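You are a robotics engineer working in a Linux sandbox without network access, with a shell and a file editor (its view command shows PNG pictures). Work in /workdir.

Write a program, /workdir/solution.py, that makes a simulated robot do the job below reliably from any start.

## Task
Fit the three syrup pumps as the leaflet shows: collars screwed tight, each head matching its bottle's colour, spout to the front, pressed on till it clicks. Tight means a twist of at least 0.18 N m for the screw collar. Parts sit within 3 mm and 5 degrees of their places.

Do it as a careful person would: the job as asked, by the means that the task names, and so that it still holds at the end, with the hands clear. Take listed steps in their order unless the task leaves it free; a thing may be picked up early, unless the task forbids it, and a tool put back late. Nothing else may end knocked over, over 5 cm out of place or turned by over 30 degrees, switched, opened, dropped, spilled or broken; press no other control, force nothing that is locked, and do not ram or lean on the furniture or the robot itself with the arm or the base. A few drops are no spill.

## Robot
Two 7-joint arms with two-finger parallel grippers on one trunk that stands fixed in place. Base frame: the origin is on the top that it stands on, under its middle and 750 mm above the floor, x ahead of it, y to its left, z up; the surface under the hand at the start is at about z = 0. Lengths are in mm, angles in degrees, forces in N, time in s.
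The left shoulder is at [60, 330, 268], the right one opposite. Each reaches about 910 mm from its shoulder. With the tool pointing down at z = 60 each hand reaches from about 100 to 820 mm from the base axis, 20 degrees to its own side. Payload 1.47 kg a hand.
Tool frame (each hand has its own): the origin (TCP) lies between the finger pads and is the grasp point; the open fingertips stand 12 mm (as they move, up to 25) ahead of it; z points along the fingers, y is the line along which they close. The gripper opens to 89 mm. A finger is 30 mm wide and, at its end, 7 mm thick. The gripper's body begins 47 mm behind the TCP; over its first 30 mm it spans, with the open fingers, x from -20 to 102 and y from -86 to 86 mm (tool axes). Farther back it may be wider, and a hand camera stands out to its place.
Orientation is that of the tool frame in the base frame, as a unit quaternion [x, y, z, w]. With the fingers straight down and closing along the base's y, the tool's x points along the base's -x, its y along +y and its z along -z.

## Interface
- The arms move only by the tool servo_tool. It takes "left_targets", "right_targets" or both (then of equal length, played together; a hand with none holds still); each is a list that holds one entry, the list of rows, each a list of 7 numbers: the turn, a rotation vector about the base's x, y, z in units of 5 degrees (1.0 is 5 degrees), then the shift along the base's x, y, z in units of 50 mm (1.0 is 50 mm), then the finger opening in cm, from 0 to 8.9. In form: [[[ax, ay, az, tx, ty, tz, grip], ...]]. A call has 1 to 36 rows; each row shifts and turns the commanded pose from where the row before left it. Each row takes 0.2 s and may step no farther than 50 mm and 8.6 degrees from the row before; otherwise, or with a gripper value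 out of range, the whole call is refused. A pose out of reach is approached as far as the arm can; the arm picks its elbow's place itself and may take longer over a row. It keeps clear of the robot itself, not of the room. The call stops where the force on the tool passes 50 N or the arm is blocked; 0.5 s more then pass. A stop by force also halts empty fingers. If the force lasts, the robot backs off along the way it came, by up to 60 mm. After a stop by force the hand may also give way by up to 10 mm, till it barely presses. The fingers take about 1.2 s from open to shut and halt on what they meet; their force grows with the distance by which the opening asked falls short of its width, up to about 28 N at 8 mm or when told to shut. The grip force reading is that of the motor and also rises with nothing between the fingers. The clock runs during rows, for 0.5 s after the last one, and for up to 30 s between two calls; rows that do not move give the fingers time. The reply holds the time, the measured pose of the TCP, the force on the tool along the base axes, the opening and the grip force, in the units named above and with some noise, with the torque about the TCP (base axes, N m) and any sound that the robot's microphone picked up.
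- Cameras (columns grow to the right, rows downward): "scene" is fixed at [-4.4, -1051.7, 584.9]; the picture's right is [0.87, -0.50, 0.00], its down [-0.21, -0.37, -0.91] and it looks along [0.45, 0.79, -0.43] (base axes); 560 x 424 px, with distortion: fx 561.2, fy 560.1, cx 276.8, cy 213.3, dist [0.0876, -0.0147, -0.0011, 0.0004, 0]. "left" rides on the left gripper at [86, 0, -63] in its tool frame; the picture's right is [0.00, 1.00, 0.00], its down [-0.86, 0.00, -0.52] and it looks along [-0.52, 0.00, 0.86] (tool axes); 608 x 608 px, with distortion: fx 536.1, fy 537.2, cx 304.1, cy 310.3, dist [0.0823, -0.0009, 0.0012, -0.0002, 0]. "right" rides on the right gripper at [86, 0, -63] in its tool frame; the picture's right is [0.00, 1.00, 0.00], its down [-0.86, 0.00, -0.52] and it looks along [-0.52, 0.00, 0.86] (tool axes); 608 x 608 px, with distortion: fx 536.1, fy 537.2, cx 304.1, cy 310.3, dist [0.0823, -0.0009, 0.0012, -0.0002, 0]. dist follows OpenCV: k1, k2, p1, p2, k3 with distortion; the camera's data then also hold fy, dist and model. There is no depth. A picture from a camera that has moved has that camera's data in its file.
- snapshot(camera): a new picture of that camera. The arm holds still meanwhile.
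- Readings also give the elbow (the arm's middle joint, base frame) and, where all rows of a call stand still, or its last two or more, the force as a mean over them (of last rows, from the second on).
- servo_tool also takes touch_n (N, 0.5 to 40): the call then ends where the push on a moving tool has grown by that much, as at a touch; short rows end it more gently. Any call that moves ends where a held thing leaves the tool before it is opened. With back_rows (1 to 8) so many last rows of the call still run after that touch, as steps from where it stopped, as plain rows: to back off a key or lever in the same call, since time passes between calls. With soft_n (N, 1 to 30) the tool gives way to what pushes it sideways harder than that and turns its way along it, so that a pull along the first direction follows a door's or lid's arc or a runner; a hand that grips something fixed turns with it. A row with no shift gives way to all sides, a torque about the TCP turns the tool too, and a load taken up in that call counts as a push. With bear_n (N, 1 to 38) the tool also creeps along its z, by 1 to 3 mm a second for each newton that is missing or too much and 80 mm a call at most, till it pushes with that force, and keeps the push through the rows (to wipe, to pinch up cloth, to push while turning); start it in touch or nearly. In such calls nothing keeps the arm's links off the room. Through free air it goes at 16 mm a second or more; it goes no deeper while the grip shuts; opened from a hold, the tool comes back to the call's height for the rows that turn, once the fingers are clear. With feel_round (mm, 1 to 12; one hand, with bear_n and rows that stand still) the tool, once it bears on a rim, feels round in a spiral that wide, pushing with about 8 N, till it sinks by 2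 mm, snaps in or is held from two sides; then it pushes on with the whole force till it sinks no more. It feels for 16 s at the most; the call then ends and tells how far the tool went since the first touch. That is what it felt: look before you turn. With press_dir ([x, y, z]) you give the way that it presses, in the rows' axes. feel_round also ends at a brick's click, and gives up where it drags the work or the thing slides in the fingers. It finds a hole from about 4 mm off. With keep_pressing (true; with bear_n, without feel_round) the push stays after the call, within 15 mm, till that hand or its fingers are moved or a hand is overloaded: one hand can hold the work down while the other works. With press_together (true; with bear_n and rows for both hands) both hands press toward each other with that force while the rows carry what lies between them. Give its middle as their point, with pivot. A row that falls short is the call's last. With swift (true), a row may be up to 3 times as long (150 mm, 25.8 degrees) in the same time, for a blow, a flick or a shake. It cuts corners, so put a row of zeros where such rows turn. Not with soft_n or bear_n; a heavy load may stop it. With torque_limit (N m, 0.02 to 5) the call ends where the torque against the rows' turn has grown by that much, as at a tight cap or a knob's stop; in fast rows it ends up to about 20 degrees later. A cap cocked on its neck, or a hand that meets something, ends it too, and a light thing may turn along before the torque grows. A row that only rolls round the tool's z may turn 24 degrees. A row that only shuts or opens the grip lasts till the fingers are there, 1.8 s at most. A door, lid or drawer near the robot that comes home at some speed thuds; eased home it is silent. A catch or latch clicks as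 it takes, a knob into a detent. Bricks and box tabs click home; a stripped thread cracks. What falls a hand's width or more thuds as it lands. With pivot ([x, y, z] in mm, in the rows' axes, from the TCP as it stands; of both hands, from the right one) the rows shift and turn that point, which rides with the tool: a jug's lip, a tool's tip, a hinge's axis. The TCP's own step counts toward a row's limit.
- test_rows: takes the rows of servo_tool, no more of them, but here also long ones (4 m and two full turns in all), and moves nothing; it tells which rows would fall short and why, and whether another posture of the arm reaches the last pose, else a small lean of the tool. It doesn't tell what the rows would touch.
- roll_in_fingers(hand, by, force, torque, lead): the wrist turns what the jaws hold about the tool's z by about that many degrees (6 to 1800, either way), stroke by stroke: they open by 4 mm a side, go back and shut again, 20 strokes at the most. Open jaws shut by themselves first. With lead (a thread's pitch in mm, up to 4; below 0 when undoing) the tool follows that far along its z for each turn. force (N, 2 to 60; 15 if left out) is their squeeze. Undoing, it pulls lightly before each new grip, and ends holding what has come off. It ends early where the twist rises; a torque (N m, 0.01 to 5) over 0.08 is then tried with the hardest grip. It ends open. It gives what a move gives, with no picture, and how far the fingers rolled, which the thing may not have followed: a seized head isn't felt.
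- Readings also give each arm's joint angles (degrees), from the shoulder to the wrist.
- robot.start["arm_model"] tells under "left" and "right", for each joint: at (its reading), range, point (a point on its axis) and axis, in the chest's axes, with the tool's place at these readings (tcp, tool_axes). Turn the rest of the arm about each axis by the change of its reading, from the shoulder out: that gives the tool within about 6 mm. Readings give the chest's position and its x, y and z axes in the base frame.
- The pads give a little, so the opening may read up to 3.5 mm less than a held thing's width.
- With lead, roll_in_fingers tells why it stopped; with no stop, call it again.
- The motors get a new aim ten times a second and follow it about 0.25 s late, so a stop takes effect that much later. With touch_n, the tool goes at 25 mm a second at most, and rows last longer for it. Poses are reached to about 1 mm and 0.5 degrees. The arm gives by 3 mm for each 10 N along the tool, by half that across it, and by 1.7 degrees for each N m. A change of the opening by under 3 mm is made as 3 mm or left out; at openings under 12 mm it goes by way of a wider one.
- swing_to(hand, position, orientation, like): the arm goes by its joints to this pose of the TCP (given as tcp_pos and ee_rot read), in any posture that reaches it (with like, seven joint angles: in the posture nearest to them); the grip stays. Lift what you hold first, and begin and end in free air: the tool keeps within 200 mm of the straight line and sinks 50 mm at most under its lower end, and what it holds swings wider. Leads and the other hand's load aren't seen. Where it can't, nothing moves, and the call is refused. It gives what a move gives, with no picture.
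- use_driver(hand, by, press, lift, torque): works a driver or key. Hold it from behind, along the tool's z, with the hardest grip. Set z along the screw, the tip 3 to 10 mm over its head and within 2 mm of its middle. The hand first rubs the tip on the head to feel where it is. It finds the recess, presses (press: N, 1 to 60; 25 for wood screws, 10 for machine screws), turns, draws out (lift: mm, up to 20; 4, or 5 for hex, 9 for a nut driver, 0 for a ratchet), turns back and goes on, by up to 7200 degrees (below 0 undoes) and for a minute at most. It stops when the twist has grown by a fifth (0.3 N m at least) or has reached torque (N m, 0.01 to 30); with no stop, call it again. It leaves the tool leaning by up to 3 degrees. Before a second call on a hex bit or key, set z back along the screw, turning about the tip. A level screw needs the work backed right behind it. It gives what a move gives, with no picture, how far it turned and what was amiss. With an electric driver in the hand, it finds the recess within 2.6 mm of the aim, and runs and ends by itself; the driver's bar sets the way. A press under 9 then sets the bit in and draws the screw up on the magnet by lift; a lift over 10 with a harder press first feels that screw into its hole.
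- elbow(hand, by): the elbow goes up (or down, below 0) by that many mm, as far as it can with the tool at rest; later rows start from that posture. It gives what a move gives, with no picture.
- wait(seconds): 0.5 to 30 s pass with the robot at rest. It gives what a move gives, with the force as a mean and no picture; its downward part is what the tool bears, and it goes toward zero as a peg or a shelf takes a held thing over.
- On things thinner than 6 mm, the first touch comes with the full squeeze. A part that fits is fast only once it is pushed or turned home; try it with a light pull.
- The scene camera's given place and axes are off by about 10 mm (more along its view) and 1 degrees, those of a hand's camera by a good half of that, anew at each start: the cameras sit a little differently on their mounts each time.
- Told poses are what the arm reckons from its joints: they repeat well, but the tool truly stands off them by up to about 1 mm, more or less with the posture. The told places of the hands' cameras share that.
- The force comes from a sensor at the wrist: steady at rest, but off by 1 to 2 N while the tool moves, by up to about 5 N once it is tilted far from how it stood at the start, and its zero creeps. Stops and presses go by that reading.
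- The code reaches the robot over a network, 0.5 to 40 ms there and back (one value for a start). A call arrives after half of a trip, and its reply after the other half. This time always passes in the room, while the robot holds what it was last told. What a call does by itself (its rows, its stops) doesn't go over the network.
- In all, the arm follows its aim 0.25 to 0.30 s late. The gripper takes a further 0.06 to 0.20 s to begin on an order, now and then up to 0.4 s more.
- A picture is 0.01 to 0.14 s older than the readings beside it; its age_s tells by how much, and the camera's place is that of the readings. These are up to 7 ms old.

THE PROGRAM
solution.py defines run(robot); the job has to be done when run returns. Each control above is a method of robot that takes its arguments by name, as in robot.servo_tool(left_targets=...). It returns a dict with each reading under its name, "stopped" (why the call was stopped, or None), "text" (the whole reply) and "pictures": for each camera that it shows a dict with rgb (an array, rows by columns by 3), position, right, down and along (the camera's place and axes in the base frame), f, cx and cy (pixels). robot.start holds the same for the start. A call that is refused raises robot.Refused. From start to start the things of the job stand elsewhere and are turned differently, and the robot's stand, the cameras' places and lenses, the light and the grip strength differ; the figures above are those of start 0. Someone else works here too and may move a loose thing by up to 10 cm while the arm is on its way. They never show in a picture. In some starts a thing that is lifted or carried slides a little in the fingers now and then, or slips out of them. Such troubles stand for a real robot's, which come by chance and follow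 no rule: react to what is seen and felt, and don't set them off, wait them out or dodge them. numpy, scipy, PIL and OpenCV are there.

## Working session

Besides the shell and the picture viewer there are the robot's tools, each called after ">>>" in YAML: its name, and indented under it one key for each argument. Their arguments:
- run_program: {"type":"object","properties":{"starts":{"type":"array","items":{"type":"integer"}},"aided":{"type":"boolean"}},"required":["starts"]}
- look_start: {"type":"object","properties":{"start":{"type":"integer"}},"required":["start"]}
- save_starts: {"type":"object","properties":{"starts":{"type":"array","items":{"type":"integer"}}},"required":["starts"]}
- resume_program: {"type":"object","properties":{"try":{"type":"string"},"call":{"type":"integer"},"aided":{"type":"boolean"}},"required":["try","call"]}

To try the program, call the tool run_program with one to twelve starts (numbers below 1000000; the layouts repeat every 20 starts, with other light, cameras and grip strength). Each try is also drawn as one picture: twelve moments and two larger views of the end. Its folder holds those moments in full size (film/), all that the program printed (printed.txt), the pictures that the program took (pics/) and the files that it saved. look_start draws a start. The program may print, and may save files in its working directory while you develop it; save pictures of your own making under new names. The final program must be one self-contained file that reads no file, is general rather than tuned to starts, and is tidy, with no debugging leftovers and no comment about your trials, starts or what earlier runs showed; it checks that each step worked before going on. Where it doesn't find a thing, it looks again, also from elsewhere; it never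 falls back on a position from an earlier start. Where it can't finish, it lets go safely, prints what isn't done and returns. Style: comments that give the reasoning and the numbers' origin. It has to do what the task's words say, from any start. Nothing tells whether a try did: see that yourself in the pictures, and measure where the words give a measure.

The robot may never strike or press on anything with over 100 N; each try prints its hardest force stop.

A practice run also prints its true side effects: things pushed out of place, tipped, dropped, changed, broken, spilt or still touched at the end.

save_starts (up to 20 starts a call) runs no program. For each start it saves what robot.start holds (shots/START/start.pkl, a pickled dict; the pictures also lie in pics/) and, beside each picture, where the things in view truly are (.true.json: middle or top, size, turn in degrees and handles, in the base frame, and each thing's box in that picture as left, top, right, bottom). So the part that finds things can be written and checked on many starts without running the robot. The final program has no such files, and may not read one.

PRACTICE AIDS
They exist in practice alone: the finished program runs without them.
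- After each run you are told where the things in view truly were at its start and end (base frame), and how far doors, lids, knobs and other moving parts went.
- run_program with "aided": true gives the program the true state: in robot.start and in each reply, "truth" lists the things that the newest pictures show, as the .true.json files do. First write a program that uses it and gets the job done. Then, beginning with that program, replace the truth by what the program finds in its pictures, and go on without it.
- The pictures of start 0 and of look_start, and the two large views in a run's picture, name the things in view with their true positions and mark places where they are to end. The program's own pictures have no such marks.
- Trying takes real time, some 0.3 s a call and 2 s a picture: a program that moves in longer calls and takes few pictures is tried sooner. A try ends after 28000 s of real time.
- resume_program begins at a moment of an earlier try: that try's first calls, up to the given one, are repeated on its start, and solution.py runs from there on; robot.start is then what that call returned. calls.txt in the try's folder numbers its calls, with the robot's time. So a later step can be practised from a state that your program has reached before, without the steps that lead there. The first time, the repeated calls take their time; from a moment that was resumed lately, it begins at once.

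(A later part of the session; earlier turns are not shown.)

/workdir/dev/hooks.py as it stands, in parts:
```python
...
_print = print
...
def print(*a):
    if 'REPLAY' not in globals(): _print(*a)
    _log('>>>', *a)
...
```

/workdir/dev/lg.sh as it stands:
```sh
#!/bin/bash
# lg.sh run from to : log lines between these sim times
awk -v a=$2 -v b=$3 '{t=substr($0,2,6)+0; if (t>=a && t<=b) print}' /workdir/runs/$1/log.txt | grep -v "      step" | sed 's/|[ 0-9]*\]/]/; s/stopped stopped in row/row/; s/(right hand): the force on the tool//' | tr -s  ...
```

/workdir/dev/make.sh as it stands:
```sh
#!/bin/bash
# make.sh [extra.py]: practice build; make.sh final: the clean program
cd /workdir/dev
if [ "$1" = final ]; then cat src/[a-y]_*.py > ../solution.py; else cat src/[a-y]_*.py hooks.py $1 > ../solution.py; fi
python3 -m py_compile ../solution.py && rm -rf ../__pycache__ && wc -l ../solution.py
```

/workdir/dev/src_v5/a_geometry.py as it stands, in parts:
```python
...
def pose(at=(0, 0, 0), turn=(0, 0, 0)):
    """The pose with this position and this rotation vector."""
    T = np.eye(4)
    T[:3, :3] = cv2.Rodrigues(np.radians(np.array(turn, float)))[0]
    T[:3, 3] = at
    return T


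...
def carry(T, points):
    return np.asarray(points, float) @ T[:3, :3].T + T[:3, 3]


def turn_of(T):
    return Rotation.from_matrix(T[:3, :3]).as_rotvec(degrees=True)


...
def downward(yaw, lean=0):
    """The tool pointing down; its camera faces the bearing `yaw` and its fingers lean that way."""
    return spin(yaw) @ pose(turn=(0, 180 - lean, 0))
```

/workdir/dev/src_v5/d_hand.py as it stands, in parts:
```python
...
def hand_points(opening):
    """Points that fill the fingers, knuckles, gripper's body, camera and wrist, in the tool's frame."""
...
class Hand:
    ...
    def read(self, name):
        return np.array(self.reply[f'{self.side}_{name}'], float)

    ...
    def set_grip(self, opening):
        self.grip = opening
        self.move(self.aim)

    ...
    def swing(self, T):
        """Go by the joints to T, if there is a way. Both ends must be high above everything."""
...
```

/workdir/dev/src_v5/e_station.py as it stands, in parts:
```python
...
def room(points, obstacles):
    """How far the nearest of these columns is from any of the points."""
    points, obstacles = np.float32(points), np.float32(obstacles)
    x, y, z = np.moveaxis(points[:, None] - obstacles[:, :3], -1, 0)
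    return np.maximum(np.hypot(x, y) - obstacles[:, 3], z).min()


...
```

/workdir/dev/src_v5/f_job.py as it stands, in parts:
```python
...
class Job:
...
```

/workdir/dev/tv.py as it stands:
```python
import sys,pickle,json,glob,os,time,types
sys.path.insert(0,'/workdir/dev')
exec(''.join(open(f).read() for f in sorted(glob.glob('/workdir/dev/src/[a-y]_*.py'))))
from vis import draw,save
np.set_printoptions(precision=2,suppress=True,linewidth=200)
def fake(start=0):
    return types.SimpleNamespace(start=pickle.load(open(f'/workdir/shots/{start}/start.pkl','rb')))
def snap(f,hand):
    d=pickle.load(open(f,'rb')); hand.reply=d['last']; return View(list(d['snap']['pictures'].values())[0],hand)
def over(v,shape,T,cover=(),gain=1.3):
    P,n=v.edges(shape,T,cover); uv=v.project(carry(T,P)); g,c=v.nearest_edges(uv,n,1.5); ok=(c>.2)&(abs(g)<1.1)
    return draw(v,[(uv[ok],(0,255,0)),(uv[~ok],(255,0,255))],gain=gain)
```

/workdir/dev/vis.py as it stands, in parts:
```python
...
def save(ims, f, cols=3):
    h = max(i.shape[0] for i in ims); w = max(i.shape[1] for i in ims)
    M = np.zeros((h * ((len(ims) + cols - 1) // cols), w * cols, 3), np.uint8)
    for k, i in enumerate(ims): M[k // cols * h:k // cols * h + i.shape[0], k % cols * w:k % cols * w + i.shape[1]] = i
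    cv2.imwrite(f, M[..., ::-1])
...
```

```bash
cd /workdir/dev; ./lg.sh 023_start42 1620 1700 220; echo; ./lg.sh 023_start50 1440 1500 260; echo ; ./lg.sh 023_start50 1720 1790 260
```

```text
[1621.0] pic 147 (call 810)
[1621.0] locate[take] moved [-0.08 0.11 -0.15] [-0.06 -0.07 -0.07] support 0.72
[1627.0] pic 148 (call 816)
[1627.0] locate[check_hold] moved [-0.69 -0.05 -0.12] [ 0.18 -2.14 0.61] support 0.69
[1627.0] PICKED head 2 [ 428.85 -230.24 33.88] tilt 0.5 yaw -121.0 s 0.75 n 6 w 27.6 tool z [ 0.16 0.13 -0.98] [ 12. -10.6 1.8 155.2 12.7 25.1 143.9]
[1634.2] pic 149 (call 823)
[1634.2] locate[check_hold] moved [ 0.11 -0.09 -0.09] [ 0.18 0.08 -0.01] support 0.72
[1634.2] locate[track_rack] moved [-0.23 0.05 0.04] [-0.07 -0.04 -0.06] support 0.79
[1637.5] pic 150 (call 826)
[1637.5] locate[check_hold] moved [ 0.04 -0.03 -0.03] [ 0.12 -0.01 -0.03] support 0.72
[1637.5] locate[track_rack] moved [-0.21 0.25 -0.06] [-0.04 0.01 -0.07] support 0.76
[1644.2] lined up 2 off [-0.07 -0.42 15.96] [-0.14 0.22 -0.02] tool z [-0.14 0.11 -0.98]
[1645.0] DROP head [417.2 77.4 221.5]
[1649.0] >>> Green bottle: TEST the part slipped out of the fingers.
[1663.5] call 841 servo_tool heard None row 8 changed [426.1, -232.1, 59.7] [-0.4, 0.8, -0.3] w 27.6 
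[1677.7] call 847 servo_tool heard None row 8 changed [425.6, -232.2, 56.4] [-0.8, 0.9, -0.5] w 27.6 
[1692.2] call 853 servo_tool heard None row 9 changed [426.7, -231.4, 52.6] [-0.4, 1.0, -0.7] w 27.6 
[1692.2] >>> Stopped: the hand cannot get clear.
[1692.2] >>> Not done on the green bottle: head.
[1692.2] END

[1463.1] pic 127 (call 690)
[1463.1] locate[take] moved [ 0.27 -0.49 -0.44] [-0.51 0.01 0.22] support 0.85
[1467.0] pic 128 (call 693)
[1467.0] locate[take] moved [-0.37 1.2 0.69] [ 0.71 0.38 -0.84] support 0.71
[1473.1] pic 129 (call 699)
[1473.1] locate[check_hold] moved [-0.9 0.13 -0.99] [0.06 0.48 2.07] support 0.72
[1473.1] PICKED head 1 [217.16 -90.29 24.06] tilt 81.3 yaw 94.1 s 0.88 n 0 w 21.6 tool z [-0.02 -0.02 -1. ] [ 57.4 -26.7 4.3 165.3 3.7 42.9 52.6]
[1476.0] REFUSED swing_to it found no way there; nothing moved
[1478.8] REFUSED swing_to it found no way there; nothing moved
[1478.8] >>> Yellow bottle: the arm found no way to [341. -98. 309.].
[1493.2] call 708 servo_tool heard None row 1 changed [188.7, -92.5, 40.3] [-0.1, 0.7, 1.2] w 21.6 
[1498.0] SET DOWN [217.16 -90.29 24.06] [51.8 70.98 68.57]

[1748.2] pic 159 (call 828)
[1748.2] locate[take] moved [ 0.83 -0.25 0.55] [-1.35 0.61 -0.87] support 0.77
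[1752.0] pic 160 (call 831)
[1752.0] locate[take] moved [-0.13 0.16 -0.09] [ 0.29 -0.22 0.09] support 0.69
[1758.3] pic 161 (call 837)
[1758.3] locate[check_hold] moved [ 0.41 -0.04 1.39] [-0. 1.25 -0.76] support 0.52
[1758.3] locate[check_hold] moved [-4.1 0.5 -0.14] [-0.13 2.52 -4.51] support 0.5
[1758.3] PICKED head 1 [216.09 -89.81 22.98] tilt 80.0 yaw 94.6 s 0.89 n 0 w 21.6 tool z [-0.34 -0.06 -0.94] [ 48.1 -14. 3.4 154. 16.8 56.4 -146.5]
[1761.0] REFUSED swing_to it found no way there; nothing moved
[1781.6] call 846 servo_tool heard None row 1 changed [231.5, -120.3, 38.9] [-0.5, 0.9, 1.9] w 21.6 
[1786.3] SET DOWN [ 219.52 -101.09 27.04] [ 45.04 -107.63 -122.87]
[1786.3] >>> Yellow bottle: the head had to be laid down elsewhere first.
```

View /workdir/runs/023_start42/film.png

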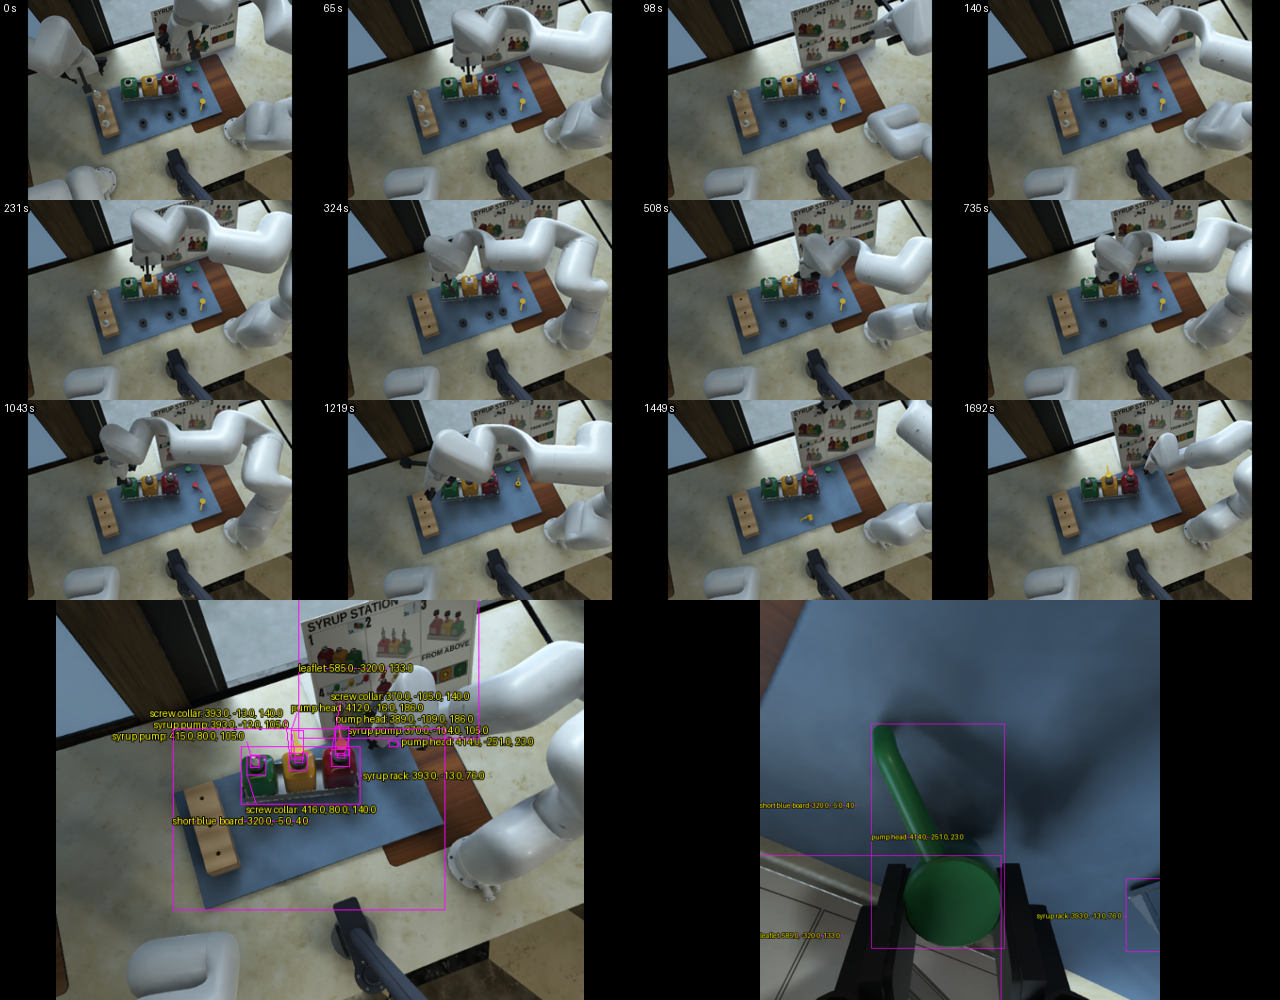

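```bash
cd /workdir/dev; ls ../shots | head -30; python3 - <<'E'
from PIL import Image
import glob
fs=['../start0/pics/000_scene.png']+[f'../shots/{i}/pics/000_scene.png' for i in (1,2,3,5,7)]
import os
fs=[f for f in fs if os.path.exists(f)]
print(fs)
W=Image.new('RGB',(560*3,424*2))
for i,f in enumerate(fs): W.paste(Image.open(f).convert('RGB').resize((560,424)),(560*(i%3),424*(i//3)))
W.save('m.png')
E
cat x_hand.py | head -40
```

```text
0
1
10
11
12
13
14
15
16
17
18
19
2
3
4
5
6
7
8
9
['../start0/pics/000_scene.png', '../shots/1/pics/000_scene.png', '../shots/2/pics/000_scene.png', '../shots/3/pics/000_scene.png', '../shots/5/pics/000_scene.png', '../shots/7/pics/000_scene.png']

def _poses(L):
    at = np.array([330, -100, 300.])
    a = np.radians(35)
    along = np.array([0, -np.cos(a), -np.sin(a)]); right = np.array([-1., 0, 0])
    cam = np.eye(4); cam[:3, :3] = np.transpose([right, np.cross(along, right), along]); cam[:3, 3] = at + (0, -40, 57) - 330 * along
    return pose(at) @ downward(90, 35), cam @ inv(L.mount)
def _run(robot):
    job = Job(robot); R, L = job.hand, job.idle
    base, T = _poses(L)
    L.swing(pose((250, 545, 400)) @ downward(180))
    R.swing(base)
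    L.swing(T)
    out = []
    for yaw, openings in ((0, (89, 57, 46, 34, 0)), (45, (57,)), (-90, (57,)), (180, (57,))):
        R.swing(base @ spin(yaw))
        for o in openings:
            R.set_grip(o); R.move(R.aim, rest=3); L.move(L.aim)
            v = L.snapshot(); out.append((v.rgb.astype(np.uint8), v.camera, v.focal, v.middle, v.lens, R.tool, R.opening))
            pickle.dump(out, open('hand.pkl', 'wb'))
```

View /workdir/dev/m.png

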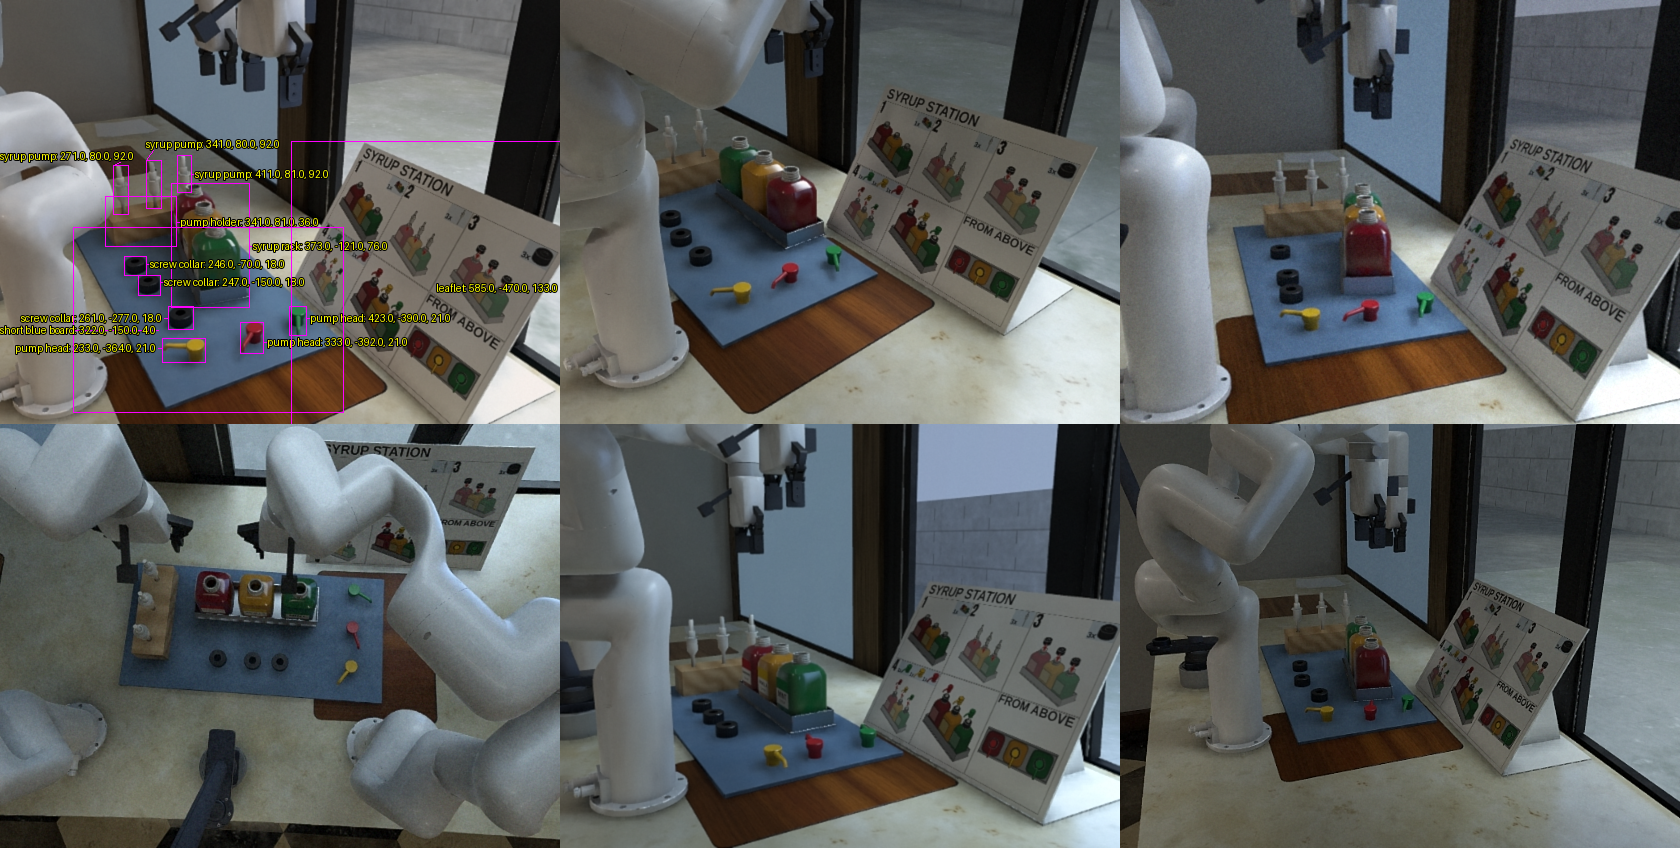

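```bash
cd /workdir/dev; cat > x_probe.py <<'E'

def _run(robot):
    job = Job(robot); R, L = job.hand, job.idle
    L.swing(pose((250, 545, 400)) @ downward(180))
    out = []
    def rows(Ts):
        res, at = [], R.aim
        for T in Ts:
            res.append([*map(float, turn_of(T @ inv(at)) / 5), *map(float, (T[:3, 3] - at[:3, 3]) / 50), 3.0]); at = T
        return res
    R.set_grip(30)
    for lean in (0, 45, 80):
      for y in (-100, -50, 0, 50, 100):
        for z in (30, 100, 200, 300, 400):
            turn = downward(0, lean)
            start = pose((380, y, 330)) @ turn
            if not R.swing(start): _print('no swing', lean, y); break
            Ts = [pose((380, y, z)) @ turn] + [pose((380 - 12 * i, y, z)) @ turn for i in range(1, 35)]
            txt = robot.test_rows(right_targets=[rows(Ts)])['text']
            _print(lean, y, z, txt[:60], '...', txt[txt.find('('):][:110])
            out.append((lean, y, z, txt))
    pickle.dump(out, open('probe.pkl', 'wb'))
E
./make.sh x_probe.py
```

```text
1537 ../solution.py
```

>>> run_program:
  starts: [0]
  aided: true

```text
start 0: the program ran to its end; ended at 154 s after 228 calls; force stops 0; side effects: none; picture: runs/024_start0/film.png
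truly, at the start (base frame, mm): syrup rack middle [373.0, -121.0, 76.0], turned -100.0 degrees; syrup pump middle [271.0, 80.0, 92.0], turned -90.0 degrees; syrup pump middle [341.0, 80.0, 92.0], turned -90.0 degrees; syrup pump middle [411.0, 81.0, 92.0], turned -90.0 degrees; screw collar middle [246.0, -70.0, 18.0], turned -90.0 degrees; pump head middle [333.0, -392.0, 21.0], turned -50.0 degrees; screw collar middle [247.0, -150.0, 18.0], turned -90.0 degrees; pump head middle [233.0, -364.0, 21.0], turned -125.0 degrees; screw collar middle [261.0, -277.0, 18.0], turned 38.0 degrees; pump head middle [423.0, -390.0, 21.0], turned -30.0 degrees; pump holder middle [341.0, 81.0, 36.0], turned -90.0 degrees; leaflet middle [585.0, -470.0, 133.0], turned -90.0 degrees; short blue board middle [322.0, -150.0, 4.0], turned -90.0 degrees
truly, at the end (base frame, mm): syrup rack middle [373.0, -121.0, 76.0], turned -100.0 degrees; syrup pump middle [271.0, 80.0, 92.0], turned -90.0 degrees; syrup pump middle [341.0, 80.0, 92.0], turned -90.0 degrees; syrup pump middle [411.0, 81.0, 92.0], turned -90.0 degrees; screw collar middle [246.0, -70.0, 18.0], turned -90.0 degrees; pump head middle [333.0, -392.0, 21.0], turned -50.0 degrees; screw collar middle [247.0, -150.0, 18.0], turned -90.0 degrees; pump head middle [233.0, -364.0, 21.0], turned -125.0 degrees; screw collar middle [261.0, -277.0, 18.0], turned 38.0 degrees; pump head middle [423.0, -390.0, 21.0], turned -30.0 degrees; pump holder middle [341.0, 81.0, 36.0], turned -90.0 degrees; short blue board middle [322.0, -150.0, 4.0], turned -90.0 degrees
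e robot's body; short by 9.0 mm and 0.0 degrees; no clear posture reaches the las
80 0 200 right hand would fall short: row 11, 12, 13, 14, 15, 16, 17, ... (row 11: the arm would meet the robot's body; short by 6.0 mm and 0.0 degrees; no clear posture reaches the la
80 0 300 right hand would fall short: row 13, 14, 15, 16, 17, 18, 19, ... (row 13: the arm would meet the robot's body; short by 6.0 mm and 0.0 degrees; no clear posture reaches the la
80 0 400 right hand would fall short: row 15, 16, 17, 18, 19, 20, 21, ... (row 15: the arm would meet the robot's body; short by 6.0 mm and 0.0 degrees; no clear posture reaches the la
80 50 30 right hand would fall short: row 7, 8, 9, 10, 11, 12, 13, 14 ... (row 7: the arm would meet the robot's body; short by 8.0 mm and 0.0 degrees; no clear posture reaches the las
80 50 100 right hand would fall short: row 11, 12, 13, 14, 15, 16, 17, ... (row 11: the arm would meet the robot's body; short by 15.0 mm and 0.0 degrees; no clear posture reaches the l
80 50 200 right hand would fall short: row 12, 13, 14, 15, 16, 17, 18, ... (row 12: the arm would meet the robot's body; short by 6.0 mm and 0.0 degrees; another posture of the arm reac
80 50 300 right hand would fall short: row 14, 15, 16, 17, 18, 19, 20, ... (row 14: the arm would meet the robot's body; short by 9.0 mm and 0.0 degrees; no clear posture reaches the la
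80 50 400 right hand would fall short: row 16, 17, 18, 19, 20, 21, 22, ... (row 16: the arm would meet the robot's body; short by 12.0 mm and 0.0 degrees; no clear posture reaches the l
80 100 30 right hand would fall short: row 17, 18, 19, 20, 21, 22, 23, ... (row 17: the arm would meet the robot's body; short by 12.0 mm and 0.0 degrees; another posture of the arm rea
80 100 100 right hand would fall short: row 14, 15, 16, 17, 18, 19, 20, ... (row 14: the arm would meet the robot's body; short by 9.0 mm and 0.0 degrees; another posture of the arm reac
80 100 200 right hand would fall short: row 15, 16, 17, 18, 19, 20, 21, ... (row 15: the arm would meet the robot's body; short by 13.0 mm and 0.0 degrees; another posture of the arm rea
80 100 300 right hand would fall short: row 16, 17, 18, 19, 20, 21, 22, ... (row 16: the arm would meet the robot's body; short by 12.0 mm and 0.0 degrees; another posture of the arm rea
80 100 400 right hand would fall short: row 17, 18, 19, 20, 21, 22, 23, ... (row 17: the arm would meet the robot's body; short by 12.0 mm and 0.0 degrees; another posture of the arm rea
```

```bash
cd /workdir/dev; python3 - <<'E'
import pickle,re
for lean,y,z,t in pickle.load(open('../runs/024_start0/probe.pkl','rb')):
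    m=re.search(r'\(row (\d+): ([^;]*); short by ([\d.]+) mm',t)
    print(lean,y,z, (380-12*(int(m[1])-1)+float(m[3]), m[2]) if m else t[:80])
E
grep "no swing" ../runs/024_start0/printed.txt; cat base.py | head -50
```

```text
0 -100 30 every row is in reach
0 -100 100 every row is in reach
0 -100 200 every row is in reach
0 -100 300 every row is in reach
0 -100 400 every row is in reach
0 -50 30 (65.0, "the arm would meet the robot's body")
0 -50 100 (34.0, "the arm would meet the robot's body")
0 -50 200 (8.0, "the arm would meet the robot's body")
0 -50 300 (-19.0, "the arm would meet the robot's body")
0 -50 400 every row is in reach
0 0 30 (125.0, "the arm would meet the robot's body")
0 0 100 (107.0, "the arm would meet the robot's body")
0 0 200 (80.0, "the arm would meet the robot's body")
0 0 300 (54.0, "the arm would meet the robot's body")
0 0 400 (29.0, "the arm would meet the robot's body")
0 50 30 (65.0, "the arm would meet the robot's body")
0 50 100 (35.0, "the arm would meet the robot's body")
0 50 200 (8.0, "the arm would meet the robot's body")
0 50 300 (-18.0, "the arm would meet the robot's body")
0 50 400 every row is in reach
0 100 30 every row is in reach
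0 100 100 every row is in reach
0 100 200 every row is in reach
0 100 300 every row is in reach
0 100 400 every row is in reach
45 -100 30 every row is in reach
45 -100 100 every row is in reach
45 -100 200 every row is in reach
45 -100 300 every row is in reach
45 -100 400 every row is in reach
45 -50 30 (183.0, "the arm would meet the robot's body")
45 -50 100 (161.0, "the arm would meet the robot's body")
45 -50 200 (140.0, "the arm would meet the robot's body")
45 -50 300 (113.0, "the arm would meet the robot's body")
45 -50 400 (86.0, "the arm would meet the robot's body")
45 0 30 (213.0, "the arm would meet the robot's body")
45 0 100 (192.0, "the arm would meet the robot's body")
45 0 200 (167.0, "the arm would meet the robot's body")
45 0 300 (140.0, "the arm would meet the robot's body")
45 0 400 (116.0, "the arm would meet the robot's body")
45 50 30 (185.0, "the arm would meet the robot's body")
45 50 100 (171.0, "the arm would meet the robot's body")
45 50 200 (153.0, "the arm would meet the robot's body")
45 50 300 (134.0, "the arm would meet the robot's body")
45 50 400 (114.0, "the arm would meet the robot's body")
45 100 30 (140.0, "the arm would meet the robot's body")
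45 100 100 (138.0, "the arm would meet the robot's body")
45 100 200 (132.0, "the arm would meet the robot's body")
45 100 300 (120.0, "the arm would meet the robot's body")
45 100 400 (106.0, "the arm would meet the robot's body")
80 -100 30 (140.0, "the arm would meet the robot's body")
80 -100 100 every row is in reach
80 -100 200 every row is in reach
80 -100 300 every row is in reach
80 -100 400 every row is in reach
80 -50 30 (315.0, "the arm would meet the robot's body")
80 -50 100 (270.0, "the arm would meet the robot's body")
80 -50 200 (246.0, "the arm would meet the robot's body")
80 -50 300 (216.0, "the arm would meet the robot's body")
80 -50 400 (194.0, "the arm would meet the robot's body")
80 0 30 (332.0, "the arm would meet the robot's body")
80 0 100 (293.0, "the arm would meet the robot's body")
80 0 200 (266.0, "the arm would meet the robot's body")
80 0 300 (242.0, "the arm would meet the robot's body")
80 0 400 (218.0, "the arm would meet the robot's body")
80 50 30 (316.0, "the arm would meet the robot's body")
80 50 100 (275.0, "the arm would meet the robot's body")
80 50 200 (254.0, "the arm would meet the robot's body")
80 50 300 (233.0, "the arm would meet the robot's body")
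80 50 400 (212.0, "the arm would meet the robot's body")
80 100 30 (200.0, "the arm would meet the robot's body")
80 100 100 (233.0, "the arm would meet the robot's body")
80 100 200 (225.0, "the arm would meet the robot's body")
80 100 300 (212.0, "the arm would meet the robot's body")
80 100 400 (200.0, "the arm would meet the robot's body")
import pickle
import numpy as np
from scipy.spatial.transform import Rotation as Rot

def down(yaw, tilt=0.0):
    """tool pointing down, camera looking toward azimuth yaw; tilt>0 leans the fingers toward that azimuth"""
    return Rot.from_euler('z', yaw, degrees=True) * Rot.from_euler('y', 180 - tilt, degrees=True)

class Arm:
    def __init__(s, robot, side):
        s.r, s.side = robot, side
        s.last = robot.start
        s.grip = min(89, robot.start[side + '_gripper_width'])
        s.n = 0
    @property
    def p(s): return np.array(s.last[s.side + '_tcp_pos'], float)
    @property
    def R(s): return Rot.from_quat(s.last[s.side + '_ee_rot'])
    def rows(s, rows, **kw):
        s.last = s.r.servo_tool(**{s.side + '_targets': [[list(map(float, r)) for r in rows]]}, **kw)
        return s.last
    def go(s, p, R=None, step=40, astep=8, **kw):
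        R = s.R if R is None else R
        d = np.array(p, float) - s.p
        w = np.degrees((R * s.R.inv()).as_rotvec())
        n = int(max(1, np.ceil(np.linalg.norm(d) / step), np.ceil(np.linalg.norm(w) / astep)))
        rows = [[*(w / n / 5), *(d / n / 50), s.grip / 10]] * n
        for i in range(0, n, 36):
            r = s.rows(rows[i:i + 36], **kw)
            if r['stopped']: print('STOP', r['stopped']); break
        return r
    def setgrip(s, w, n=1):
        s.grip = w
        return s.rows([[0] * 6 + [w / 10]] * n)
    def snap(s, cam=None, name=None):
        cam = cam or s.side
        r = s.r.snapshot(camera=cam)
        s.n += 1
        pickle.dump({'snap': r, 'last': s.last}, open(f'snap_{name or s.side + str(s.n)}.pkl', 'wb'))
        return r
    def look(s, target, dist, yaw, elev=59, **kw):
        R = down(yaw, 58.8 - elev)
        along = R.apply([-0.5188, 0, 0.8549])
        cam = np.array(target, float) - along * dist
        r = s.go(cam - R.apply([86, 0, -63]), R)
        return r

class Kin:
    def __init__(s, robot_start, side):
        m = robot_start['arm_model'][side]
```

```bash
cd /workdir/dev; cat > t29.py <<'E'
import pickle,re,glob
exec(''.join(open(f).read() for f in sorted(glob.glob('src/[a-e]_*.py'))))
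for cols in ([(50-0.27*top,0,top,36) for top in range(100,700,50)],[(55-0.27*top,0,top,40) for top in range(100,700,50)]):
  print()
  last=None
  for lean,y,z,t in pickle.load(open('../runs/024_start0/probe.pkl','rb')):
    m=re.search(r'\(row (\d+): ([^;]*); short by ([\d.]+) mm',t)
    if m:
        x=380-12*(int(m[1])-1)+float(m[3])
        if (lean,y)!=last: print('\n',lean,y,end=': '); last=(lean,y)
        print(round(float(room(carry(pose((x,y,z))@downward(0,lean),hand_points(30)),cols))),end=' ')
E
python3 t29.py; cat t11.py t20.py t24.py | head -120
```

```text
 0 -50: -17 -30 -30 -30 
 0 0: -26 -30 -30 -29 -27 
 0 50: -17 -30 -30 -30 
 45 -50: -32 -33 -33 -33 -33 
 45 0: -35 -33 -32 -32 -35 
 45 50: -33 -33 -33 -33 -32 
 45 100: 11 11 11 11 11 
 80 -100: 11 
 80 -50: -33 -33 -33 -33 -33 
 80 0: -31 -34 -34 -36 -35 
 80 50: -32 -33 -33 -33 -33 
 80 100: 11 11 11 11 11 

 0 -50: -26 -30 -30 -30 
 0 0: -34 -39 -39 -38 -36 
 0 50: -26 -30 -30 -30 
 45 -50: -36 -37 -37 -37 -37 
 45 0: -36 -38 -40 -40 -34 
 45 50: -37 -37 -37 -36 -34 
 45 100: 7 7 7 7 7 
 80 -100: 7 
 80 -50: -37 -37 -37 -37 -37 
 80 0: -40 -40 -40 -40 -38 
 80 50: -37 -37 -37 -37 -37 
 80 100: 7 7 7 7 7 exec(open('/workdir/dev/tv.py').read())
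import lay
def setup(s):
    job=Job(fake(s)); S=job.station; heads=0
    for t in lay.things(s):
        c=np.array(t['centre'],float)
        if t['name']=='syrup rack': S.rack=pose((c[0],c[1],143),(0,0,t['yaw']))
        if t['name']=='syrup pump': S.loose.append(Thing(PUMP,None,pose((c[0],c[1],130)))); S.places[PUMP].append(tuple(c[:2]))
        if t['name']=='screw collar': S.loose.append(Thing(COLLAR,None,pose((c[0],c[1],28))))
        if t['name']=='pump head':
            T=pose((c[0],c[1],34),(0,0,t['yaw']-90))@pose((-0,0,0)); S.loose.append(Thing(HEAD,heads,T)); heads+=1
    if len(S.places[PUMP])<3:
        h=[t for t in lay.things(s) if t['name']=='pump holder'][0]; a=np.radians(h['yaw']+90); c=np.array(h['centre'][:2])+70*np.array([np.cos(a),np.sin(a)])
        S.loose.insert(0,Thing(PUMP,None,pose((*c,130)))); S.places[PUMP].append(tuple(c))
    for t in S.loose:
        if t.kind is not PUMP: S.places[t.kind].append(tuple(t.pose[:2,3]))
    job.board=[pose((*t['centre'][:2],0),(0,0,t['yaw'])) for t in lay.things(s) if 'board' in t['name']][0]
    return job
if __name__=='__main__':
  for s in map(int,sys.argv[1:]):
    job=setup(s); S=job.station; print('start',s,len(S.loose),S.rack[:3,3],bearing(S.rack[:3,0]))
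    for kind in KINDS:
        for b in range(3):
            t0=time.time(); job.tried=[]
            things=[t for t in S.loose if t.kind is kind and t.colour in (None,b)]
            plan=next(((thing,*g) for thing in things for g in job.plans(thing,b)),None)
            if not plan: print('  ',kind.name,b,'NO PLAN',[t.pose[:3,3] for t in things]); S.fitted[b]+=1; continue
            th,T,w=plan; P,_=next(job.placings(kind,inv(T)@th.pose,w,b))
            S.loose.remove(th); 
            off=inv(S.rim(b)@kind.home)@P@inv(T)@th.pose
            S.fitted[b]+=1
            print(f'   {kind.name:6} {b} at {th.pose[:3,3]} lean {180-tilt_of(T):.0f} cam {bearing(T[:3,0]):.0f} w {w} tcp z {T[2,3]:.1f} -> cam {bearing(P[:3,0]):.0f} yawoff {bearing(off[:3,0]):.0f}  {time.time()-t0:.1f}s',
              [job.hand.joints_for(job.aloft(job.upright(b,140,sd))) is not None for sd in (-120,0,120)], job.hand.joints_for(job.lifted(job.upright(b,20)),job.upright(b,20)) is not None)
# offline: plans for fallen parts at the recorded drop places
exec(open('/workdir/dev/t11.py').read().split("if __name__")[0])
rng=np.random.default_rng(int(sys.argv[1]))
CASES=[(0,HEAD,(137,-110),0),(0,HEAD,(163,-411),8),(3,COLLAR,(213,108),8),(3,HEAD,(262,-25),8),(5,PUMP,(622,135),0),(5,HEAD,(385,-369),8),(5,HEAD,(256,-237),8),
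 (6,HEAD,(286,-92),8),(7,HEAD,(615,-182),0),(7,COLLAR,(299,-152),8),(7,HEAD,(470,-206),0),(13,COLLAR,(260,19),8),(13,HEAD,(86,-172),0),(15,HEAD,(317,-102),8),(15,COLLAR,(216,-48),8),
 (17,COLLAR,(248,-200),8),(18,COLLAR,(147,-138),0),(19,HEAD,(540,-186),0),(4,PUMP,(250,-20),8),(11,PUMP,(300,-200),8)]
for s,kind,xy,floor in CASES[int(sys.argv[1])::2]:
  for upward in [r for r in kind.rests if r[2]!=1 and r[1]>=0]:
    job=setup(s); S=job.station
    n=KINDS.index(kind); b=int(rng.integers(3)); S.fitted=[n+1 if i<b else n for i in range(3)]
    S.loose=[t for t in S.loose if KINDS.index(t.kind)>n or t.kind is kind and t.colour is not None and t.colour>b]
    th=Thing(kind,b if kind is HEAD else None,pose((0,0,floor))@spin(rng.uniform(0,360))@kind.resting(upward)); th.pose[:2,3]+=xy-th.middle[:2]; 
    gap=room(carry(th.pose,kind.surface),S.obstacles()); S.loose.append(th)
    t0=time.time(); plan=next(job.plans(th,b),None); head=f'{s:2} {kind.name:6} b{b} {xy} tilt {tilt_of(th.pose):.0f} gap {gap:.0f}:'
    def G(T,w): h=inv(th.pose)@T; return f'w {w} lean {180-tilt_of(h):.0f} off-vertical {180-tilt_of(T):.0f} cam {"up" if T[2,0]>0 else "down"}'
    if plan:
        T,w=plan; P,_=next(job.placings(kind,inv(T)@th.pose,w,b)); off=inv(S.rim(b)@kind.home)@P@inv(T)@th.pose
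        print(head,G(T,w),'-> cam',"up" if P[2,0]>0 else "down",f'yawoff {bearing(off[:3,0]):.0f}',job.hand.joints_for(job.lifted(P),P).round(),f'{time.time()-t0:.0f}s',flush=True); continue
    for k,(T,w) in enumerate(itertools.islice(job.grips(th),40)):
        L=job.better_place(th,inv(T)@th.pose,w,b)
        if L is not None: print(head,'SHIFT',k,G(T,w),'-> tilt %.0f'%tilt_of(L),'offv %.0f'%(180-tilt_of(L@inv(th.pose)@T)),L[:3,3].round(),f'{time.time()-t0:.0f}s',flush=True); break
    else: print(head,'NO PLAN, grips:',len(list(job.grips(th))),f'{time.time()-t0:.0f}s',flush=True)
# Monte Carlo: parts moved by up to 10 cm
exec(open('/workdir/dev/t11.py').read().split("if __name__")[0])
seed=int(sys.argv[1]); N=int(sys.argv[2]); only=eval(sys.argv[3]) if len(sys.argv)>3 else None
tot=easy=0
def case(i):
    rng=np.random.default_rng([seed,i]); s=int(rng.integers(20)); job=setup(s); S=job.station
    n=int(rng.integers(1,3)); kind=KINDS[n]; b=int(rng.integers(3)); S.fitted=[n+1 if i<b else n for i in range(3)]
    mine=[t for t in S.loose if t.kind is kind]; th=mine[b]
    S.loose=[t for t in S.loose if KINDS.index(t.kind)>n]+(mine[b+1:] if kind is HEAD else [])
    home=th.pose.copy()
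    while True:
        a=rng.uniform(0,2*np.pi); r=rng.uniform(40,100); th.pose=pose((r*np.cos(a),r*np.sin(a),0))@home@spin(rng.uniform(-45,45))
        P=carry(th.pose,kind.surface); gap=room(P,S.obstacles())
        if gap>8 and (abs(carry(inv(job.board),th.pose[:3,3])[:2])<(285,135)).all(): break
    S.loose.append(th); return s,job,th,b,gap
for i in only or range(N):
    s,job,th,b,gap=case(i); S=job.station; kind=th.kind
    if gap>55 and norm(th.pose[:2,3]-(60,-330))>260: easy+=1; continue
    t0=time.time(); plan=next(job.plans(th,b),None); head=f'{i} lay {s:2} {kind.name:6} b{b} {th.pose[:2,3].round()} yaw {bearing(th.pose[:3,0]):.0f} gap {gap:.0f} base {norm(th.pose[:2,3]-(60,-330)):.0f}:'
    if plan: tot+=1; continue
    for k,(T,w) in enumerate(itertools.islice(job.grips(th),40)):
        L=job.better_place(th,inv(T)@th.pose,w,b)
        if L is not None: print(head,'SHIFT',k,f'{time.time()-t0:.0f}s',flush=True); break
    else: print(head,'NO PLAN, grips:',len(list(job.grips(th))),f'{time.time()-t0:.0f}s',flush=True)
print('easy',easy,'planned',tot)
```

```bash
cd /workdir/dev; sed -i 's/for cols in .*/for cols in ([(30-0.27*top,0,top,25) for top in range(100,700,50)],[(30-0.27*top,0,top,15) for top in range(100,700,50)],[(20-0.27*top,0,top,25) for top in range(100,700,50)]):/' t29.py; python3 t29.py; cat t28.py tv.py rv.py ed.py
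```

```text
 0 -50: 1 -3 -2 -2 
 0 0: -8 1 1 2 4 
 0 50: 1 -2 -2 -1 
 45 -50: -22 -22 -22 -22 -22 
 45 0: -22 -21 -23 -23 -23 
 45 50: -21 -22 -22 -19 -22 
 45 100: 22 22 22 22 22 
 80 -100: 22 
 80 -50: -17 -22 -22 -22 -22 
 80 0: 0 -24 -24 -23 -20 
 80 50: -16 -22 -22 -21 -22 
 80 100: 22 22 22 22 22 

 0 -50: 11 7 8 8 
 0 0: 2 8 8 8 8 
 0 50: 11 8 8 9 
 45 -50: -12 -12 -12 -12 -12 
 45 0: -12 -11 -13 -13 -14 
 45 50: -11 -12 -12 -9 -12 
 45 100: 32 32 32 32 32 
 80 -100: 32 
 80 -50: -7 -12 -12 -12 -12 
 80 0: 10 -14 -14 -13 -10 
 80 50: -6 -12 -12 -11 -12 
 80 100: 32 32 32 32 32 

 0 -50: 7 5 5 5 
 0 0: 2 8 8 8 8 
 0 50: 7 5 5 5 
 45 -50: -22 -22 -22 -22 -22 
 45 0: -12 -19 -17 -17 -14 
 45 50: -22 -21 -18 -22 -16 
 45 100: 22 22 22 22 22 
 80 -100: 22 
 80 -50: -7 -22 -21 -22 -20 
 80 0: 10 -16 -16 -13 -10 
 80 50: -6 -20 -22 -20 -15 
 80 100: 22 22 22 22 22 # redo recorded surveys offline: run, sim time of the SURVEY line
exec(open('/workdir/dev/rv.py').read())
def redo(R,when):
    L=R.text.split('\n'); k=[i for i,l in enumerate(L) if 'SURVEY' in l and abs(float(l[1:7])-when)<2][0]
    j=max(i for i in range(k) if '>>>' in L[i] or i==0); ns=[int(m) for l in L[j:k] for m in re.findall(r'pic (\d+)',l)]
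    vs=[R.view(i) for i in ns]; S=R.job.station=Station(); S.touched=True
    m=re.findall(r'rack \[(.*?)\] \[(.*?)\] fitted (.*)',L[k])[0]; S.rack=pose(*[[float(x) for x in a.split()] for a in m[:2]]); S.fitted=eval(m[2])
    for kind in KINDS: S.places[kind]=[tuple(float(x) for x in m.split())[:2] for m in re.findall(kind.name+r' \S+ \[(.*?)\] tilt',R.text)[:3]]
    close=[v for v in vs if v.tool[2,3]<300 and abs(v.tool[2,2])>0.99][:3]
    t0=time.time(); S.find_parts(vs,close)
    if any(map(S.missing,KINDS)): S.find_fallen(vs)
    print(R.name,when,len(vs),len(close),f'{time.time()-t0:.0f}s')
    for x in S.loose:
        if tilt_of(x.pose)>5 or S.bottle_under(x) is not None or x.support<0.65: print(f'   {x.kind.name} {x.colour} mid {x.middle.round()} tilt {tilt_of(x.pose):.0f} axis {bearing(x.pose[:3,2]):.0f} s {x.support:.2f} on {S.bottle_under(x)}')
    for l in L[k:k+16]:
        if 'TRUE' in l: print('   ',l[16:])
    print('    missing',[S.missing(kd) for kd in KINDS],flush=True)
    return S
def plan(R,S):
    job=R.job; job.hand.reply=R.job.hand.robot.start
    for th in list(S.loose):
        if not (tilt_of(th.pose)>5 or S.bottle_under(th) is not None): continue
        n=KINDS.index(th.kind); bs=[th.colour] if th.colour is not None else [S.bottle_under(th)] if S.bottle_under(th) is not None else [i for i in range(3) if S.fitted[i]==n][:1]
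        for b in bs:
            t0=time.time(); p=next(job.plans(th,b),None)
            if p: print('    direct',th.kind.name,f'lean {180-tilt_of(inv(th.pose)@p[0]):.0f} offv {180-tilt_of(p[0]):.0f} w {p[1]}'); continue
            class Stop(Exception): pass
            def stop(*a): raise Stop
            job.pick=job.rise=stop
            for f,a in ((job.shift,(th,b)),(job.drag,(th,))):
                try: f(*a)
                except Stop: print('    ',f.__name__,th.kind.name,f'{time.time()-t0:.0f}s',job.tried[-1][:3,2:].T.round(2) if job.tried else ''); break
            else: print('    NO PLAN')
if __name__=='__main__':
  for spec in sys.argv[1:]:
    name,ws=spec.split(':'); R=Run(name)
    for w in ws.split(','): plan(R,redo(R,float(w)))
import sys,pickle,json,glob,os,time,types
sys.path.insert(0,'/workdir/dev')
exec(''.join(open(f).read() for f in sorted(glob.glob('/workdir/dev/src/[a-y]_*.py'))))
from vis import draw,save
np.set_printoptions(precision=2,suppress=True,linewidth=200)
def fake(start=0):
    return types.SimpleNamespace(start=pickle.load(open(f'/workdir/shots/{start}/start.pkl','rb')))
def snap(f,hand):
    d=pickle.load(open(f,'rb')); hand.reply=d['last']; return View(list(d['snap']['pictures'].values())[0],hand)
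def over(v,shape,T,cover=(),gain=1.3):
    P,n=v.edges(shape,T,cover); uv=v.project(carry(T,P)); g,c=v.nearest_edges(uv,n,1.5); ok=(c>.2)&(abs(g)<1.1)
    return draw(v,[(uv[ok],(0,255,0)),(uv[~ok],(255,0,255))],gain=gain)
exec(open('/workdir/dev/tv.py').read())
import re
class Run:
    def __init__(s,name):
        s.name=name; s.log=pickle.loads(b''.join(open(f,'rb').read() for f in sorted(glob.glob(f'/workdir/runs/{name}/replay.*'))))
        s.text=open([f for f in glob.glob(f'/workdir/runs/{name}/**/*.txt',recursive=True) if f.endswith('log.txt')].__add__([f'/workdir/runs/{name}/printed.txt'])[0]).read()
        start=s.dec(s.log[0][2]); s.job=Job(types.SimpleNamespace(start=start)); s.hand=s.job.hand
        m=re.findall(r'calibrate \S+ \[(.*?)\] \[(.*?)\]',s.text)
        if m: s.hand.mount=s.hand.told_mount@pose(*[[float(x) for x in a.split()] for a in m[-1]])
        s.pics=[None]; last=start
        for name,kw,rep in s.log[1:]:
            if name=='snapshot': s.pics.append((last,rep))
            elif isinstance(rep,dict) and 'right_tcp_pos' in rep: last=rep
        m=re.findall(r'SURVEY rack \[(.*?)\] \[(.*?)\]',s.text)
        s.racks=[pose(*[[float(x) for x in a.split()] for a in q]) for q in m]
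    def dec(s,rep):
        rep=dict(rep); rep['pictures']={k:{**v,'rgb':cv2.imdecode(v['rgb'],1)} for k,v in rep['pictures'].items()}; return rep
    def view(s,n):
        last,rep=s.pics[n]; s.hand.reply=last
        v=View(s.dec(rep)['pictures']['right'],s.hand); v.truth=rep.get('truth'); return v
def edit(p,*pairs):
    s=open(p).read()
    for a,b in pairs:
        assert s.count(a)==1,(p,a,s.count(a))
        s=s.replace(a,b)
    open(p,'w').write(s)
```

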